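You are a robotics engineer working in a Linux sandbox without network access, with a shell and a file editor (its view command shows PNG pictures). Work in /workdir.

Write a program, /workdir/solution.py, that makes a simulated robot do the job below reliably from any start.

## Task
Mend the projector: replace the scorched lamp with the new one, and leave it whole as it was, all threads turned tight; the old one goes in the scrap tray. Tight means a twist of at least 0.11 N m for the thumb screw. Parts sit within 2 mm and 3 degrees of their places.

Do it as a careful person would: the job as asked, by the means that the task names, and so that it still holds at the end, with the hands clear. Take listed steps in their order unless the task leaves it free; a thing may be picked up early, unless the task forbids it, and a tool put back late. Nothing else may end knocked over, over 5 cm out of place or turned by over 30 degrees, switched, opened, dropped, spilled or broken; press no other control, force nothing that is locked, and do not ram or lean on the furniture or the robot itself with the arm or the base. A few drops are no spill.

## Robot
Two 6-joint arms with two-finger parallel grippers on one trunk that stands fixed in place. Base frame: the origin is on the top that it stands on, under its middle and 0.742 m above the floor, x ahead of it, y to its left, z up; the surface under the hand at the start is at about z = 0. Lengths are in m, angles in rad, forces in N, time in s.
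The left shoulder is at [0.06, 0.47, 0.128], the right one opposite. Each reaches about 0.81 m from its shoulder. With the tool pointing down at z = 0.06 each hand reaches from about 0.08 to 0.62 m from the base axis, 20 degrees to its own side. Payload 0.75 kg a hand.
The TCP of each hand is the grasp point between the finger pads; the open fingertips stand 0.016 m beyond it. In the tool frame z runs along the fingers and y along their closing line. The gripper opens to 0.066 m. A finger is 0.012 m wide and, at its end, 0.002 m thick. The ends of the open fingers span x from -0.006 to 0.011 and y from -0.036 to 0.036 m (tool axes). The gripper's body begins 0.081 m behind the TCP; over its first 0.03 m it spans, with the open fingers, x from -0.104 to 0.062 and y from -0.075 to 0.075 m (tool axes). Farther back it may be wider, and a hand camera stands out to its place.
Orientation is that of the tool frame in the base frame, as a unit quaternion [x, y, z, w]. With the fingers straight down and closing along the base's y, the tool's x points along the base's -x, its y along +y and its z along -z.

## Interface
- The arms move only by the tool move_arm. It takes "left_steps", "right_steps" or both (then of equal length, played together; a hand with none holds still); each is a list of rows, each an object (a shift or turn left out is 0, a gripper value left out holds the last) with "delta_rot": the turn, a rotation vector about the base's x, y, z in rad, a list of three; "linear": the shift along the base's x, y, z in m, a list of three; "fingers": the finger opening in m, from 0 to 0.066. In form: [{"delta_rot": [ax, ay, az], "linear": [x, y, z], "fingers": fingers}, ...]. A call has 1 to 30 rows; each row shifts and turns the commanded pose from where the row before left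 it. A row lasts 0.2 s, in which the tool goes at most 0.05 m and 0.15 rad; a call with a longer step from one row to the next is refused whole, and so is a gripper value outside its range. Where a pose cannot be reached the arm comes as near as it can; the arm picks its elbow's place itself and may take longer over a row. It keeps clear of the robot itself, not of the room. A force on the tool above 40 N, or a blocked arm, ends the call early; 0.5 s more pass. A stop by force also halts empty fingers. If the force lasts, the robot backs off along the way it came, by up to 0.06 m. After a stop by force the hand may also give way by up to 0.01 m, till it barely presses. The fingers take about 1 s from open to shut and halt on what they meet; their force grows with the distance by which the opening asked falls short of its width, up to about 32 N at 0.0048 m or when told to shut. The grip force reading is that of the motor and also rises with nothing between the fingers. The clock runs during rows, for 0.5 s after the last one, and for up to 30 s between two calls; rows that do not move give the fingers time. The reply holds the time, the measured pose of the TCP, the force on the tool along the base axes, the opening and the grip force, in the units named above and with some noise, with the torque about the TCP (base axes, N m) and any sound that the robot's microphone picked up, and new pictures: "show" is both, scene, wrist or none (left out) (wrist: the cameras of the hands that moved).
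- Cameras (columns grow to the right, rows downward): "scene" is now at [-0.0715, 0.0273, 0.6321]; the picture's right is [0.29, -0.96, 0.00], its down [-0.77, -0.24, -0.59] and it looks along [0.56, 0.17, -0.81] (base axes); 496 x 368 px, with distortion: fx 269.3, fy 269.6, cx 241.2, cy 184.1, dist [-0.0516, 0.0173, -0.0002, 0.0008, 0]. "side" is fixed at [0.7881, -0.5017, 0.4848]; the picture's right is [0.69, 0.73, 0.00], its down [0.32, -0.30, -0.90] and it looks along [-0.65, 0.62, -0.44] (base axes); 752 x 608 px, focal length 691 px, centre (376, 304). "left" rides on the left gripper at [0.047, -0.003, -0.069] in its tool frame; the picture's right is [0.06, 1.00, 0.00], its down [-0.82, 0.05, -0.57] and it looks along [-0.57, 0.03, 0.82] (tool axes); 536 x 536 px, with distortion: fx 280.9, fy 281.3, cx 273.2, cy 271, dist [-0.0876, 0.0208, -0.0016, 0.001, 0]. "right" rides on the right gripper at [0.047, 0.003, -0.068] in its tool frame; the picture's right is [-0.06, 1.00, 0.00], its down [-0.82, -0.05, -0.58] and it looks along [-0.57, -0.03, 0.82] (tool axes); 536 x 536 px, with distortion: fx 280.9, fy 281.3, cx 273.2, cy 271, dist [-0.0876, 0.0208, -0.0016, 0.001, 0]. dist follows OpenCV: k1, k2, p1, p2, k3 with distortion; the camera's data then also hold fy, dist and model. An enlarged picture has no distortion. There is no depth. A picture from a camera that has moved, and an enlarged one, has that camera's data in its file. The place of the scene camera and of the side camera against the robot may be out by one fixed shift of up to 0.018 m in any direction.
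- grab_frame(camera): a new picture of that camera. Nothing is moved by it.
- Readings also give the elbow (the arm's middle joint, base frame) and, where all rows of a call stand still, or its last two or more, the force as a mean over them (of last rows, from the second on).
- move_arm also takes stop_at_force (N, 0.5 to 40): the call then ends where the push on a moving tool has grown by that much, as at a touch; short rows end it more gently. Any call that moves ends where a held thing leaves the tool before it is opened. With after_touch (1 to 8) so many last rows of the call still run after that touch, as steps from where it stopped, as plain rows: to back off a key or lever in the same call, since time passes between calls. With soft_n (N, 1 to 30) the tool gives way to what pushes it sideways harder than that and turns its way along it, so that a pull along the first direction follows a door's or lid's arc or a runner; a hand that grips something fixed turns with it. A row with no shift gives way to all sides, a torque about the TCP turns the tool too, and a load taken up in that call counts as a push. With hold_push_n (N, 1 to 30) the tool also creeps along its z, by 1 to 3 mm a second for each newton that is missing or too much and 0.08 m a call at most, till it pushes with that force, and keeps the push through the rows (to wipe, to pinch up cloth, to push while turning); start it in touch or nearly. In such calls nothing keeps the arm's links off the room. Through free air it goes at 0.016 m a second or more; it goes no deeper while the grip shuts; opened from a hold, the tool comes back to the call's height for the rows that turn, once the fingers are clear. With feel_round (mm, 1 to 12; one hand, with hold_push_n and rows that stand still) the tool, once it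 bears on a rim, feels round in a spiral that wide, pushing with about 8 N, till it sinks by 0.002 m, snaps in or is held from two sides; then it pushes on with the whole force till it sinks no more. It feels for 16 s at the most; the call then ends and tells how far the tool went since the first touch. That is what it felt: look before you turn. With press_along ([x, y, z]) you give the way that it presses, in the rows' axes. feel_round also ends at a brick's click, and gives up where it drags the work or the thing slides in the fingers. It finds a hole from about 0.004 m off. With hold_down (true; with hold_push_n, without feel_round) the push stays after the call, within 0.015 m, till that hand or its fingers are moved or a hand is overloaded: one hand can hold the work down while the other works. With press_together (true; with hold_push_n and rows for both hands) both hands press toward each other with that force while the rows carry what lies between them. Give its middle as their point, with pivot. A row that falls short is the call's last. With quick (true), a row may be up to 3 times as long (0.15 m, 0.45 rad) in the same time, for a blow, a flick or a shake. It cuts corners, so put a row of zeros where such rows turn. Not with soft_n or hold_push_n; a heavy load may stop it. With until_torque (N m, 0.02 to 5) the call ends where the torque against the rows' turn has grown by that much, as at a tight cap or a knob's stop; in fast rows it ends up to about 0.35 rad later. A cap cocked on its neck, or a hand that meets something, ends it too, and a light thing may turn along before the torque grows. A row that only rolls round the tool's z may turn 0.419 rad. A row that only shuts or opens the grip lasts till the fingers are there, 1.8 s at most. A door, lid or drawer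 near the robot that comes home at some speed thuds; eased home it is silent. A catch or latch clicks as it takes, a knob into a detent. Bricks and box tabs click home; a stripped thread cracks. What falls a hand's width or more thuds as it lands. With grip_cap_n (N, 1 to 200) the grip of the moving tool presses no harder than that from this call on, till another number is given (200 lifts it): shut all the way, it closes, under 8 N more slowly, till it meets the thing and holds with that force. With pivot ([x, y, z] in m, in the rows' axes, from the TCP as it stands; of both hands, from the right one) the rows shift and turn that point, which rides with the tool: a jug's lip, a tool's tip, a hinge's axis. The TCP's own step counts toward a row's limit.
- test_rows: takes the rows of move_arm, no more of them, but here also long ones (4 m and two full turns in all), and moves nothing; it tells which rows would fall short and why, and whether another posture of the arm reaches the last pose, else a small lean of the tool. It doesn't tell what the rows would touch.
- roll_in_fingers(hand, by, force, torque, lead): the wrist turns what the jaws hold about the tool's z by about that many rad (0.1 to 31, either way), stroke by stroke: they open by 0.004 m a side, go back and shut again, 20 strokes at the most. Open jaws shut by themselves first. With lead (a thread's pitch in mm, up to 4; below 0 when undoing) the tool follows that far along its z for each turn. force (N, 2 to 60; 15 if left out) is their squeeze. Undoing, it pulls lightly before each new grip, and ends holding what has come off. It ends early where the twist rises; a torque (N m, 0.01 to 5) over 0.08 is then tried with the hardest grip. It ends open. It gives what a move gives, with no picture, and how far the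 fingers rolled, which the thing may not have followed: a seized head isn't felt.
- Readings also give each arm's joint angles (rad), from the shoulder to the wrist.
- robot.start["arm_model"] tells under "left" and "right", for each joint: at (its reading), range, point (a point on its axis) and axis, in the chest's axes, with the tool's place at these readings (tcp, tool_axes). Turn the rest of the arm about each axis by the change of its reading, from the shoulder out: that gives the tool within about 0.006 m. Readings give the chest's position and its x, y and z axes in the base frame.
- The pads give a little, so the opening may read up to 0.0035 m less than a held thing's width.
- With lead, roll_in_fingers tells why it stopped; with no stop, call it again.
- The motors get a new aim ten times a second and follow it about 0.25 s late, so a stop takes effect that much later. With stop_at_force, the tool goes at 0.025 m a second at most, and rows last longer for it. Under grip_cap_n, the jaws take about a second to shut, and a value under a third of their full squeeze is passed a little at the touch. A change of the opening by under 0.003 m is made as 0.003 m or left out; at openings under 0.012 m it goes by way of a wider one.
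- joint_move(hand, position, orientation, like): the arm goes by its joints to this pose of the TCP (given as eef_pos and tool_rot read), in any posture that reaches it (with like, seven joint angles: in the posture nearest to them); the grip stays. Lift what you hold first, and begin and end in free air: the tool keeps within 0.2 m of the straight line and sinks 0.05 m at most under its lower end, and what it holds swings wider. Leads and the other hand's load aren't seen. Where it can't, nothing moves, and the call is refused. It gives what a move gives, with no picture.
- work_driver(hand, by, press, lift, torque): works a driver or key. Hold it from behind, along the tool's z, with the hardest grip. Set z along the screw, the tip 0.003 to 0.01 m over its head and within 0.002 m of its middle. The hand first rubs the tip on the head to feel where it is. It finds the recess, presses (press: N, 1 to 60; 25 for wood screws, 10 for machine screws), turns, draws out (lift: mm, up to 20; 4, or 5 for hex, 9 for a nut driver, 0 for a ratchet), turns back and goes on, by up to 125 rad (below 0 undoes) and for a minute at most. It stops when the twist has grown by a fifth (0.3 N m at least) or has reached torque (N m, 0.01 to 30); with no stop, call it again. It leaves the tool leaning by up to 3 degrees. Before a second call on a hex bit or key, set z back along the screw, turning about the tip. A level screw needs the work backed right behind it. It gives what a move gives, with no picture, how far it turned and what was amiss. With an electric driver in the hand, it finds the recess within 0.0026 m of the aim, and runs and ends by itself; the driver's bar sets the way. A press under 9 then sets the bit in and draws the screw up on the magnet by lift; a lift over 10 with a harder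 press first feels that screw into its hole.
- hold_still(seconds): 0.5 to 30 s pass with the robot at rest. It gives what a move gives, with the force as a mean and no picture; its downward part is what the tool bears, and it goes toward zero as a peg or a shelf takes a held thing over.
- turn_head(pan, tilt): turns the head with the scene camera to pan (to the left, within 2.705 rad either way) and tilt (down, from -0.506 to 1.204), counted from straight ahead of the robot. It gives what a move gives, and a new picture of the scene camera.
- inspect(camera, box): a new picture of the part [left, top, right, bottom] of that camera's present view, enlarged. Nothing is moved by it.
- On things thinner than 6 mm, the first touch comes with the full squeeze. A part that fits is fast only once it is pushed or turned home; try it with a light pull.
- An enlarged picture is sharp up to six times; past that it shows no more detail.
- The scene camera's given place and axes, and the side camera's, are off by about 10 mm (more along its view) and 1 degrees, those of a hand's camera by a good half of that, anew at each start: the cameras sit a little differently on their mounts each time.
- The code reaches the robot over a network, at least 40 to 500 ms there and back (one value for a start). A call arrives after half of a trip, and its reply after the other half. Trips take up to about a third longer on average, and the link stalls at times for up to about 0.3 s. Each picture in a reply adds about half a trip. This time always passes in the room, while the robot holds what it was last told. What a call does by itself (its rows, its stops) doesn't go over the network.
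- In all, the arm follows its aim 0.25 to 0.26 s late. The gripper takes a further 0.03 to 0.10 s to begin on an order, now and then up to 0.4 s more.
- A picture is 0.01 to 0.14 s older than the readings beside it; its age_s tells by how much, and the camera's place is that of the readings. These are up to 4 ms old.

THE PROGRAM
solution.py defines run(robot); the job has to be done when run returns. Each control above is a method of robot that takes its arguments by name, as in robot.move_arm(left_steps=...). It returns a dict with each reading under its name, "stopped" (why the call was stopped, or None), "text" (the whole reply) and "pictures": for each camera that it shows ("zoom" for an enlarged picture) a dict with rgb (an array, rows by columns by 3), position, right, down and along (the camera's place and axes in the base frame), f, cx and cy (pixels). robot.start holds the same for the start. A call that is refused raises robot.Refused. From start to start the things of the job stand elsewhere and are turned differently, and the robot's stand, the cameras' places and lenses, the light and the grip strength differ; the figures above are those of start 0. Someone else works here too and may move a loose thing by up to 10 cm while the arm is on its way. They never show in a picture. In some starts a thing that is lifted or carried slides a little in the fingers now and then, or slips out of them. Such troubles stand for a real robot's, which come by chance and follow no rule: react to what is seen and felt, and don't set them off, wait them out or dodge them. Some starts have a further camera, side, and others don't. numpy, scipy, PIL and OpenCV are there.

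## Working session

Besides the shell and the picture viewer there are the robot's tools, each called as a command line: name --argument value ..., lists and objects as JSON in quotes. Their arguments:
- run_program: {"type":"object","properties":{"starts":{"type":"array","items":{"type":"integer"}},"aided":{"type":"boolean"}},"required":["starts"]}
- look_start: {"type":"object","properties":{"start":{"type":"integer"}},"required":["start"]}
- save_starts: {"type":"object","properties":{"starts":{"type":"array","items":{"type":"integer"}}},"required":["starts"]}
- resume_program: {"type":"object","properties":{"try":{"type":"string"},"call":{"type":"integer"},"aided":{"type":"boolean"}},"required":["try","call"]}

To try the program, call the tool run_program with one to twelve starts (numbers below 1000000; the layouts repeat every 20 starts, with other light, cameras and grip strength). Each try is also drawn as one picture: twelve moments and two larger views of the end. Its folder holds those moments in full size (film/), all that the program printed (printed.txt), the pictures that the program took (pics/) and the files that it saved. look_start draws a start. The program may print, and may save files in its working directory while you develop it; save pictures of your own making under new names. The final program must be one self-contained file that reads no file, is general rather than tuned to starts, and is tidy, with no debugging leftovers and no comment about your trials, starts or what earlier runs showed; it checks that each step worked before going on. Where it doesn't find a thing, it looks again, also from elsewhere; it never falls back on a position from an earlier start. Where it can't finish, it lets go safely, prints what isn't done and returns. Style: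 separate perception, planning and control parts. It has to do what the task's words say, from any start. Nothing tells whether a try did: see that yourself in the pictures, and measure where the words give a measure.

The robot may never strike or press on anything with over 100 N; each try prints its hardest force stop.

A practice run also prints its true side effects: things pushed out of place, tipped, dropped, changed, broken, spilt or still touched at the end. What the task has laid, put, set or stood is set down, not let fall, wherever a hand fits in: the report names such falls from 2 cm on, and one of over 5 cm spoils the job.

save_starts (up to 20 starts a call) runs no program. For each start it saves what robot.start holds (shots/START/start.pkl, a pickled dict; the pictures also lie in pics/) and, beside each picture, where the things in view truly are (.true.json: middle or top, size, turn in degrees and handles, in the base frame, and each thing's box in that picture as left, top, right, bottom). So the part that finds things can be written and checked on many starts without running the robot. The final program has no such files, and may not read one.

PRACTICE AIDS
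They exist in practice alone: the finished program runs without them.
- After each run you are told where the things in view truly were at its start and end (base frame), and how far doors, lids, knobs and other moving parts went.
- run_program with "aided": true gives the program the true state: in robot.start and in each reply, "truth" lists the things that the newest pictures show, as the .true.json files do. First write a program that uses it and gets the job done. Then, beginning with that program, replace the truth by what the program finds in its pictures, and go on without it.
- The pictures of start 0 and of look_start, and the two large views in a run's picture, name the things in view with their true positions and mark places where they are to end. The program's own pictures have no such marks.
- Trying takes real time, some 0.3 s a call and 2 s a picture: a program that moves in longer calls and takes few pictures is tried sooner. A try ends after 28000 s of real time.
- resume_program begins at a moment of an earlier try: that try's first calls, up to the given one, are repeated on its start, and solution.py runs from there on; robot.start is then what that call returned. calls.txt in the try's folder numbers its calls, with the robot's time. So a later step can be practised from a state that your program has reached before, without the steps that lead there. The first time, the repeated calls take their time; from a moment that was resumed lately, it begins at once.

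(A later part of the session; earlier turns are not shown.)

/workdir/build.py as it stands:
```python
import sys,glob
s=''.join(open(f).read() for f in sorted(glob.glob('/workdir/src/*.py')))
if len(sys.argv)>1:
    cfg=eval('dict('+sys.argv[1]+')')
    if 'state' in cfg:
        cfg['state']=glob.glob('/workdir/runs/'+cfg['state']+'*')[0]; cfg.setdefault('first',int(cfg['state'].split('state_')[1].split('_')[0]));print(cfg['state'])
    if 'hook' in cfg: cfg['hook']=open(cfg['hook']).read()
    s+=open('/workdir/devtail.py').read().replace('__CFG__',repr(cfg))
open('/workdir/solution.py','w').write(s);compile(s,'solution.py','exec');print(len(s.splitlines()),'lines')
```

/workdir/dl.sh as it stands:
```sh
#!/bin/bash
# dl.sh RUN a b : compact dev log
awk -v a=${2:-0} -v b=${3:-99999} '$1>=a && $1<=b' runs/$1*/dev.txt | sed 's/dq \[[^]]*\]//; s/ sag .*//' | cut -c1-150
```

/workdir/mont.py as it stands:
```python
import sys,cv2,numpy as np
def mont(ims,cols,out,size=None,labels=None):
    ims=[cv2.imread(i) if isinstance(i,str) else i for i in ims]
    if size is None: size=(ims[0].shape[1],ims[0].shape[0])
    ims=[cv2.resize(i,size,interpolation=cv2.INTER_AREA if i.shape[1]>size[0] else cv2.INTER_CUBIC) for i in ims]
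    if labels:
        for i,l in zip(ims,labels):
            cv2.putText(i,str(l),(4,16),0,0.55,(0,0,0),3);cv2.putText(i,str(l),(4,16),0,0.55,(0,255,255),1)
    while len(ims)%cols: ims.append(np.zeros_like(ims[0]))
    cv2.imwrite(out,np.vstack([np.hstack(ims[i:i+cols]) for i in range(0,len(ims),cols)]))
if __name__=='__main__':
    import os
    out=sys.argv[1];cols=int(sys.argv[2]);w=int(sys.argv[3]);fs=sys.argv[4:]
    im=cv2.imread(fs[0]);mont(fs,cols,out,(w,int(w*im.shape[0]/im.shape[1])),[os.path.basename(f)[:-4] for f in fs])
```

run_program --starts '[46,47,49,50,51,54,64,65,1055,2056,3057,4058]'

```text
start 46: the program ran to its end; ended at 857 s after 566 calls; force stops 0; side effects: none; picture: runs/047_start46/film.png
truly, at the start (base frame, m): lamp cover middle [0.221, -0.002, 0.115], turned -90.0 degrees; new lamp middle [0.338, 0.341, 0.03], turned -2.0 degrees; thumb screw middle [0.221, 0.054, 0.113], turned -90.0 degrees; thumb screw middle [0.221, -0.058, 0.113], turned -90.0 degrees; scrap tray top [0.24, -0.26, 0.004], turned -90.0 degrees; white projector middle [0.251, 0.05, 0.054], turned -90.0 degrees; leaflet middle [0.545, 0.046, 0.133], turned -74.0 degrees; scrap tray middle [0.24, -0.26, 0.014], turned -90.0 degrees
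truly, at the end (base frame, m): lamp cover middle [0.22, -0.003, 0.115], turned -90.0 degrees; new lamp middle [0.221, -0.002, 0.065], turned -90.0 degrees; thumb screw middle [0.221, 0.054, 0.113], turned -48.0 degrees; thumb screw middle [0.221, -0.058, 0.113], turned -63.0 degrees; scorched lamp middle [0.242, -0.26, 0.043], turned -90.0 degrees; scrap tray top [0.24, -0.26, 0.004], turned -90.0 degrees; scrap tray middle [0.24, -0.26, 0.014], turned -90.0 degrees; coiled network cable middle [0.61, -0.47, 0.01], turned -50.0 degrees; slide clicker middle [0.63, 0.63, 0.009], turned -65.0 degrees
[566] The projector is mended.
[566] END t 857 cpu 28

start 47: the program ran to its end; ended at 812 s after 504 calls; force stops 0; side effects: none; picture: runs/047_start47/film.png
truly, at the start (base frame, m): lamp cover middle [0.271, 0.048, 0.115], turned -90.0 degrees; new lamp middle [0.325, 0.35, 0.03], turned -116.0 degrees; thumb screw middle [0.271, 0.104, 0.113], turned -90.0 degrees; thumb screw middle [0.271, -0.008, 0.113], turned -90.0 degrees; scrap tray top [0.29, -0.21, 0.004], turned -90.0 degrees; white projector middle [0.301, 0.1, 0.054], turned -90.0 degrees; scrap tray middle [0.29, -0.21, 0.014], turned -90.0 degrees; leaflet middle [0.583, -0.039, 0.133], turned -81.0 degrees
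truly, at the end (base frame, m): lamp cover middle [0.271, 0.048, 0.115], turned -90.0 degrees; new lamp middle [0.271, 0.048, 0.065], turned -90.0 degrees; thumb screw middle [0.271, 0.104, 0.113], turned -21.0 degrees; thumb screw middle [0.271, -0.008, 0.113], turned -44.0 degrees; scorched lamp middle [0.306, -0.213, 0.043], turned -90.0 degrees; scrap tray top [0.29, -0.21, 0.004], turned -90.0 degrees; scrap tray middle [0.29, -0.21, 0.014], turned -90.0 degrees; white projector middle [0.3, 0.1, 0.054], turned -90.0 degrees; coiled network cable middle [0.66, -0.42, 0.01], turned -50.0 degrees
[504] The projector is mended.
[504] END t 812 cpu 24

start 49: the program ran to its end; ended at 842 s after 501 calls; force stops 0; side effects: none; picture: runs/047_start49/film.png
truly, at the start (base frame, m): lamp cover middle [0.271, -0.002, 0.115], turned -90.0 degrees; new lamp middle [0.366, 0.276, 0.03], turned -154.0 degrees; thumb screw middle [0.271, 0.054, 0.113], turned -90.0 degrees; thumb screw middle [0.271, -0.058, 0.113], turned -90.0 degrees; scrap tray top [0.29, -0.26, 0.004], turned -90.0 degrees; white projector middle [0.301, 0.05, 0.054], turned -90.0 degrees; scrap tray middle [0.29, -0.26, 0.014], turned -90.0 degrees; leaflet middle [0.599, 0.037, 0.133], turned -101.0 degrees
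truly, at the end (base frame, m): lamp cover middle [0.272, -0.002, 0.115], turned -90.0 degrees; new lamp middle [0.271, -0.002, 0.065], turned -90.0 degrees; thumb screw middle [0.271, 0.054, 0.113], turned -104.0 degrees; thumb screw middle [0.271, -0.058, 0.113], turned -21.0 degrees; scorched lamp middle [0.292, -0.264, 0.043], turned -90.0 degrees; scrap tray top [0.29, -0.26, 0.004], turned -90.0 degrees; scrap tray middle [0.29, -0.26, 0.014], turned -90.0 degrees; coiled network cable middle [0.66, -0.47, 0.01], turned -50.0 degrees
[501] The projector is mended.
[501] END t 842 cpu 24

start 50: the program ran to its end; ended at 516 s after 288 calls; force stops 0; side effects: none; picture: runs/047_start50/film.png
truly, at the start (base frame, m): lamp cover middle [0.271, -0.052, 0.115], turned -90.0 degrees; new lamp middle [0.158, 0.276, 0.03], turned -52.0 degrees; thumb screw middle [0.271, 0.004, 0.113], turned -90.0 degrees; thumb screw middle [0.271, -0.108, 0.113], turned -90.0 degrees; scrap tray top [0.29, -0.31, 0.004], turned -90.0 degrees; white projector middle [0.3, 0.0, 0.054], turned -90.0 degrees; leaflet middle [0.611, 0.11, 0.133], turned -86.0 degrees; scrap tray middle [0.29, -0.31, 0.014], turned -90.0 degrees
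truly, at the end (base frame, m): lamp cover middle [0.259, -0.002, 0.12], turned -105.0 degrees; new lamp middle [0.25, 0.267, 0.039], turned -59.0 degrees; thumb screw middle [0.277, 0.056, 0.122], turned -46.0 degrees; thumb screw middle [0.244, -0.055, 0.117], turned -37.0 degrees; scorched lamp middle [0.271, -0.052, 0.065], turned -90.0 degrees; scrap tray top [0.29, -0.31, 0.004], turned -90.0 degrees; scrap tray middle [0.29, -0.31, 0.014], turned -90.0 degrees; coiled network cable middle [0.66, -0.52, 0.01], turned -50.0 degrees
[35] undo the left screw: the left screw is not in the cover
[241] take the cover off: the cover slipped from the fingers
[255] take the cover off: the cover is nowhere to be seen
[266] take the cover off: the cover is nowhere to be seen
[277] take the cover off: the cover is nowhere to be seen
[288] take the cover off: the cover is nowhere to be seen
[288] Not done: take the cover off; put the old lamp in the tray; put the new lamp in; put the cover back; tighten the left screw; tighten the right screw; take the hands clear
[288] END t 515 cpu 28

start 51: the program ran to its end; ended at 810 s after 523 calls; force stops 0; side effects: none; picture: runs/047_start51/film.png
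truly, at the start (base frame, m): lamp cover middle [0.221, -0.002, 0.115], turned -90.0 degrees; new lamp middle [0.167, 0.278, 0.03], turned 90.0 degrees; thumb screw middle [0.221, 0.054, 0.113], turned -90.0 degrees; thumb screw middle [0.221, -0.058, 0.113], turned -90.0 degrees; scrap tray top [0.24, -0.26, 0.004], turned -90.0 degrees; white projector middle [0.251, 0.05, 0.054], turned -90.0 degrees; scrap tray middle [0.24, -0.26, 0.014], turned -90.0 degrees; leaflet middle [0.585, 0.054, 0.133], turned -75.0 degrees
truly, at the end (base frame, m): lamp cover middle [0.221, -0.003, 0.115], turned -90.0 degrees; new lamp middle [0.221, -0.002, 0.065], turned -90.0 degrees; thumb screw middle [0.221, 0.054, 0.113], turned -25.0 degrees; thumb screw middle [0.221, -0.058, 0.113], turned -25.0 degrees; scorched lamp middle [0.241, -0.258, 0.043], turned -90.0 degrees; scrap tray top [0.24, -0.26, 0.004], turned -90.0 degrees; scrap tray middle [0.24, -0.26, 0.014], turned -90.0 degrees; coiled network cable middle [0.61, -0.47, 0.01], turned -50.0 degrees; slide clicker middle [0.63, 0.63, 0.009], turned -65.0 degrees
[523] The projector is mended.
[523] END t 810 cpu 31

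start 54: the program ran to its end; ended at 1000 s after 506 calls; force stops 0; side effects: none; picture: runs/047_start54/film.png
truly, at the start (base frame, m): lamp cover middle [0.271, -0.002, 0.115], turned -90.0 degrees; new lamp middle [0.249, 0.395, 0.03], turned 32.0 degrees; thumb screw middle [0.271, 0.054, 0.113], turned -90.0 degrees; thumb screw middle [0.271, -0.058, 0.113], turned -90.0 degrees; scrap tray top [0.29, -0.26, 0.004], turned -90.0 degrees; white projector middle [0.301, 0.05, 0.054], turned -90.0 degrees; scrap tray middle [0.29, -0.26, 0.014], turned -90.0 degrees; leaflet middle [0.612, 0.078, 0.133], turned -104.0 degrees
truly, at the end (base frame, m): lamp cover middle [0.271, -0.002, 0.115], turned -91.0 degrees; new lamp middle [0.271, -0.002, 0.065], turned -90.0 degrees; thumb screw middle [0.271, 0.054, 0.113], turned -56.0 degrees; thumb screw middle [0.271, -0.058, 0.113], turned -5.0 degrees; scorched lamp middle [0.293, -0.26, 0.043], turned -90.0 degrees; scrap tray top [0.29, -0.26, 0.004], turned -90.0 degrees; scrap tray middle [0.29, -0.26, 0.014], turned -90.0 degrees; coiled network cable middle [0.66, -0.47, 0.01], turned -50.0 degrees
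[506] The projector is mended.
[506] END t 1000 cpu 25

start 64: the program ran to its end; ended at 849 s after 519 calls; force stops 0; side effects: none; picture: runs/047_start64/film.png
truly, at the start (base frame, m): lamp cover middle [0.271, -0.052, 0.115], turned -90.0 degrees; new lamp middle [0.211, 0.266, 0.03], turned 37.0 degrees; thumb screw middle [0.271, 0.004, 0.113], turned -90.0 degrees; thumb screw middle [0.271, -0.108, 0.113], turned -90.0 degrees; scrap tray top [0.29, -0.31, 0.004], turned -90.0 degrees; white projector middle [0.3, 0.0, 0.054], turned -90.0 degrees; scrap tray middle [0.29, -0.31, 0.014], turned -90.0 degrees; leaflet middle [0.551, 0.055, 0.133], turned -96.0 degrees
truly, at the end (base frame, m): lamp cover middle [0.269, -0.05, 0.115], turned -91.0 degrees; new lamp middle [0.268, -0.05, 0.065], turned -91.0 degrees; thumb screw middle [0.269, 0.006, 0.113], turned -25.0 degrees; thumb screw middle [0.268, -0.106, 0.113], turned -60.0 degrees; scorched lamp middle [0.29, -0.323, 0.043], turned -89.0 degrees; scrap tray middle [0.29, -0.31, 0.014], turned -90.0 degrees; coiled network cable middle [0.66, -0.52, 0.01], turned -50.0 degrees; slide clicker middle [0.68, 0.58, 0.009], turned -65.0 degrees
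[519] The projector is mended.
[519] END t 849 cpu 26

start 65: the program ran to its end; ended at 1076 s after 530 calls; force stops 0; side effects: none; picture: runs/047_start65/film.png
truly, at the start (base frame, m): lamp cover middle [0.221, -0.052, 0.115], turned -90.0 degrees; new lamp middle [0.351, 0.255, 0.03], turned 22.0 degrees; thumb screw middle [0.221, 0.004, 0.113], turned -90.0 degrees; thumb screw middle [0.221, -0.108, 0.113], turned -90.0 degrees; scrap tray top [0.24, -0.31, 0.004], turned -90.0 degrees; white projector middle [0.25, 0.0, 0.054], turned -90.0 degrees; scrap tray middle [0.24, -0.31, 0.014], turned -90.0 degrees; leaflet middle [0.543, -0.054, 0.133], turned -93.0 degrees
truly, at the end (base frame, m): lamp cover middle [0.221, -0.052, 0.115], turned -90.0 degrees; new lamp middle [0.221, -0.052, 0.065], turned -90.0 degrees; thumb screw middle [0.221, 0.004, 0.113], turned -19.0 degrees; thumb screw middle [0.221, -0.108, 0.113], turned -45.0 degrees; scorched lamp middle [0.243, -0.31, 0.043], turned -90.0 degrees; scrap tray top [0.24, -0.31, 0.004], turned -90.0 degrees; scrap tray middle [0.24, -0.31, 0.014], turned -90.0 degrees; coiled network cable middle [0.61, -0.52, 0.01], turned -50.0 degrees; slide clicker middle [0.63, 0.58, 0.009], turned -65.0 degrees
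[530] The projector is mended.
[530] END t 1076 cpu 25

start 1055: the program ran to its end; ended at 944 s after 576 calls; force stops 0; side effects: none; picture: runs/047_start1055/film.png
truly, at the start (base frame, m): lamp cover middle [0.221, 0.048, 0.115], turned -90.0 degrees; new lamp middle [0.241, 0.336, 0.03], turned -115.0 degrees; thumb screw middle [0.221, 0.104, 0.113], turned -90.0 degrees; thumb screw middle [0.221, -0.008, 0.113], turned -90.0 degrees; scrap tray top [0.24, -0.21, 0.004], turned -90.0 degrees; white projector middle [0.25, 0.1, 0.054], turned -90.0 degrees; scrap tray middle [0.24, -0.21, 0.014], turned -90.0 degrees; leaflet middle [0.579, 0.23, 0.133], turned -88.0 degrees
truly, at the end (base frame, m): lamp cover middle [0.22, 0.048, 0.115], turned -90.0 degrees; new lamp middle [0.221, 0.048, 0.065], turned -90.0 degrees; thumb screw middle [0.221, 0.104, 0.113], turned -25.0 degrees; thumb screw middle [0.221, -0.008, 0.113], turned -50.0 degrees; scorched lamp middle [0.243, -0.211, 0.043], turned -91.0 degrees; scrap tray top [0.24, -0.21, 0.004], turned -90.0 degrees; scrap tray middle [0.24, -0.21, 0.014], turned -90.0 degrees; coiled network cable middle [0.61, -0.42, 0.01], turned -50.0 degrees; leaflet middle [0.579, 0.23, 0.133], turned -88.0 degrees; white projector middle [0.25, 0.1, 0.054], turned -90.0 degrees; slide clicker middle [0.63, 0.68, 0.009], turned -65.0 degrees
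[576] The projector is mended.
[576] END t 944 cpu 27

start 2056: the program ran to its end; ended at 945 s after 597 calls; force stops 0; side effects: none; picture: runs/047_start2056/film.png
truly, at the start (base frame, m): lamp cover middle [0.171, -0.002, 0.115], turned -90.0 degrees; new lamp middle [0.238, 0.329, 0.03], turned 46.0 degrees; thumb screw middle [0.171, 0.054, 0.113], turned -90.0 degrees; thumb screw middle [0.171, -0.058, 0.113], turned -90.0 degrees; scrap tray top [0.19, -0.26, 0.004], turned -90.0 degrees; leaflet middle [0.506, -0.065, 0.133], turned -81.0 degrees; white projector middle [0.201, 0.05, 0.054], turned -90.0 degrees; scrap tray middle [0.19, -0.26, 0.014], turned -90.0 degrees
truly, at the end (base frame, m): lamp cover middle [0.171, -0.002, 0.115], turned -90.0 degrees; new lamp middle [0.171, -0.002, 0.065], turned -90.0 degrees; thumb screw middle [0.171, 0.054, 0.113], turned -37.0 degrees; thumb screw middle [0.171, -0.058, 0.113], turned -8.0 degrees; scorched lamp middle [0.193, -0.258, 0.043], turned -91.0 degrees; scrap tray top [0.19, -0.26, 0.004], turned -90.0 degrees; coiled network cable middle [0.56, -0.47, 0.01], turned -50.0 degrees; scrap tray middle [0.19, -0.26, 0.014], turned -90.0 degrees; slide clicker middle [0.58, 0.63, 0.009], turned -65.0 degrees
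[343] put the cover back: the cover slipped from the fingers
[385] put the cover back: the right screw is not in the cover
[597] The projector is mended.
[597] END t 945 cpu 37

start 3057: the program ran to its end; ended at 866 s after 549 calls; force stops 0; side effects: none; picture: runs/047_start3057/film.png
truly, at the start (base frame, m): lamp cover middle [0.221, -0.002, 0.115], turned -90.0 degrees; new lamp middle [0.302, 0.304, 0.03], turned 26.0 degrees; thumb screw middle [0.221, 0.054, 0.113], turned -90.0 degrees; thumb screw middle [0.221, -0.058, 0.113], turned -90.0 degrees; scrap tray top [0.24, -0.26, 0.004], turned -90.0 degrees; white projector middle [0.251, 0.05, 0.054], turned -90.0 degrees; leaflet middle [0.513, 0.046, 0.133], turned -91.0 degrees; scrap tray middle [0.24, -0.26, 0.014], turned -90.0 degrees
truly, at the end (base frame, m): lamp cover middle [0.221, -0.002, 0.115], turned -90.0 degrees; new lamp middle [0.221, -0.002, 0.065], turned -90.0 degrees; thumb screw middle [0.221, 0.054, 0.113], turned -19.0 degrees; thumb screw middle [0.221, -0.058, 0.113], turned -44.0 degrees; scorched lamp middle [0.242, -0.259, 0.043], turned -89.0 degrees; scrap tray top [0.24, -0.26, 0.004], turned -90.0 degrees; scrap tray middle [0.24, -0.26, 0.014], turned -90.0 degrees; coiled network cable middle [0.61, -0.47, 0.01], turned -50.0 degrees; slide clicker middle [0.63, 0.63, 0.009], turned -65.0 degrees
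[549] The projector is mended.
[549] END t 866 cpu 26

start 4058: the program ran to its end; ended at 940 s after 518 calls; force stops 0; side effects: none; picture: runs/047_start4058/film.png
truly, at the start (base frame, m): lamp cover middle [0.171, 0.048, 0.115], turned -90.0 degrees; new lamp middle [-0.017, 0.273, 0.03], turned -76.0 degrees; thumb screw middle [0.171, 0.104, 0.113], turned -90.0 degrees; thumb screw middle [0.171, -0.008, 0.113], turned -90.0 degrees; scrap tray top [0.19, -0.21, 0.004], turned -90.0 degrees; white projector middle [0.201, 0.1, 0.054], turned -90.0 degrees; leaflet middle [0.498, 0.157, 0.133], turned -102.0 degrees; scrap tray middle [0.19, -0.21, 0.014], turned -90.0 degrees
truly, at the end (base frame, m): lamp cover middle [0.171, 0.048, 0.115], turned -90.0 degrees; new lamp middle [0.171, 0.048, 0.065], turned -90.0 degrees; thumb screw middle [0.171, 0.104, 0.113], turned -29.0 degrees; thumb screw middle [0.171, -0.008, 0.113], turned -58.0 degrees; scorched lamp middle [0.192, -0.21, 0.043], turned -90.0 degrees; coiled network cable middle [0.56, -0.42, 0.01], turned -50.0 degrees; scrap tray middle [0.19, -0.21, 0.014], turned -90.0 degrees; leaflet middle [0.498, 0.157, 0.133], turned -102.0 degrees; slide clicker middle [0.58, 0.68, 0.009], turned -65.0 degrees; white projector middle [0.2, 0.1, 0.054], turned -90.0 degrees
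[518] The projector is mended.
[518] END t 939 cpu 28
```

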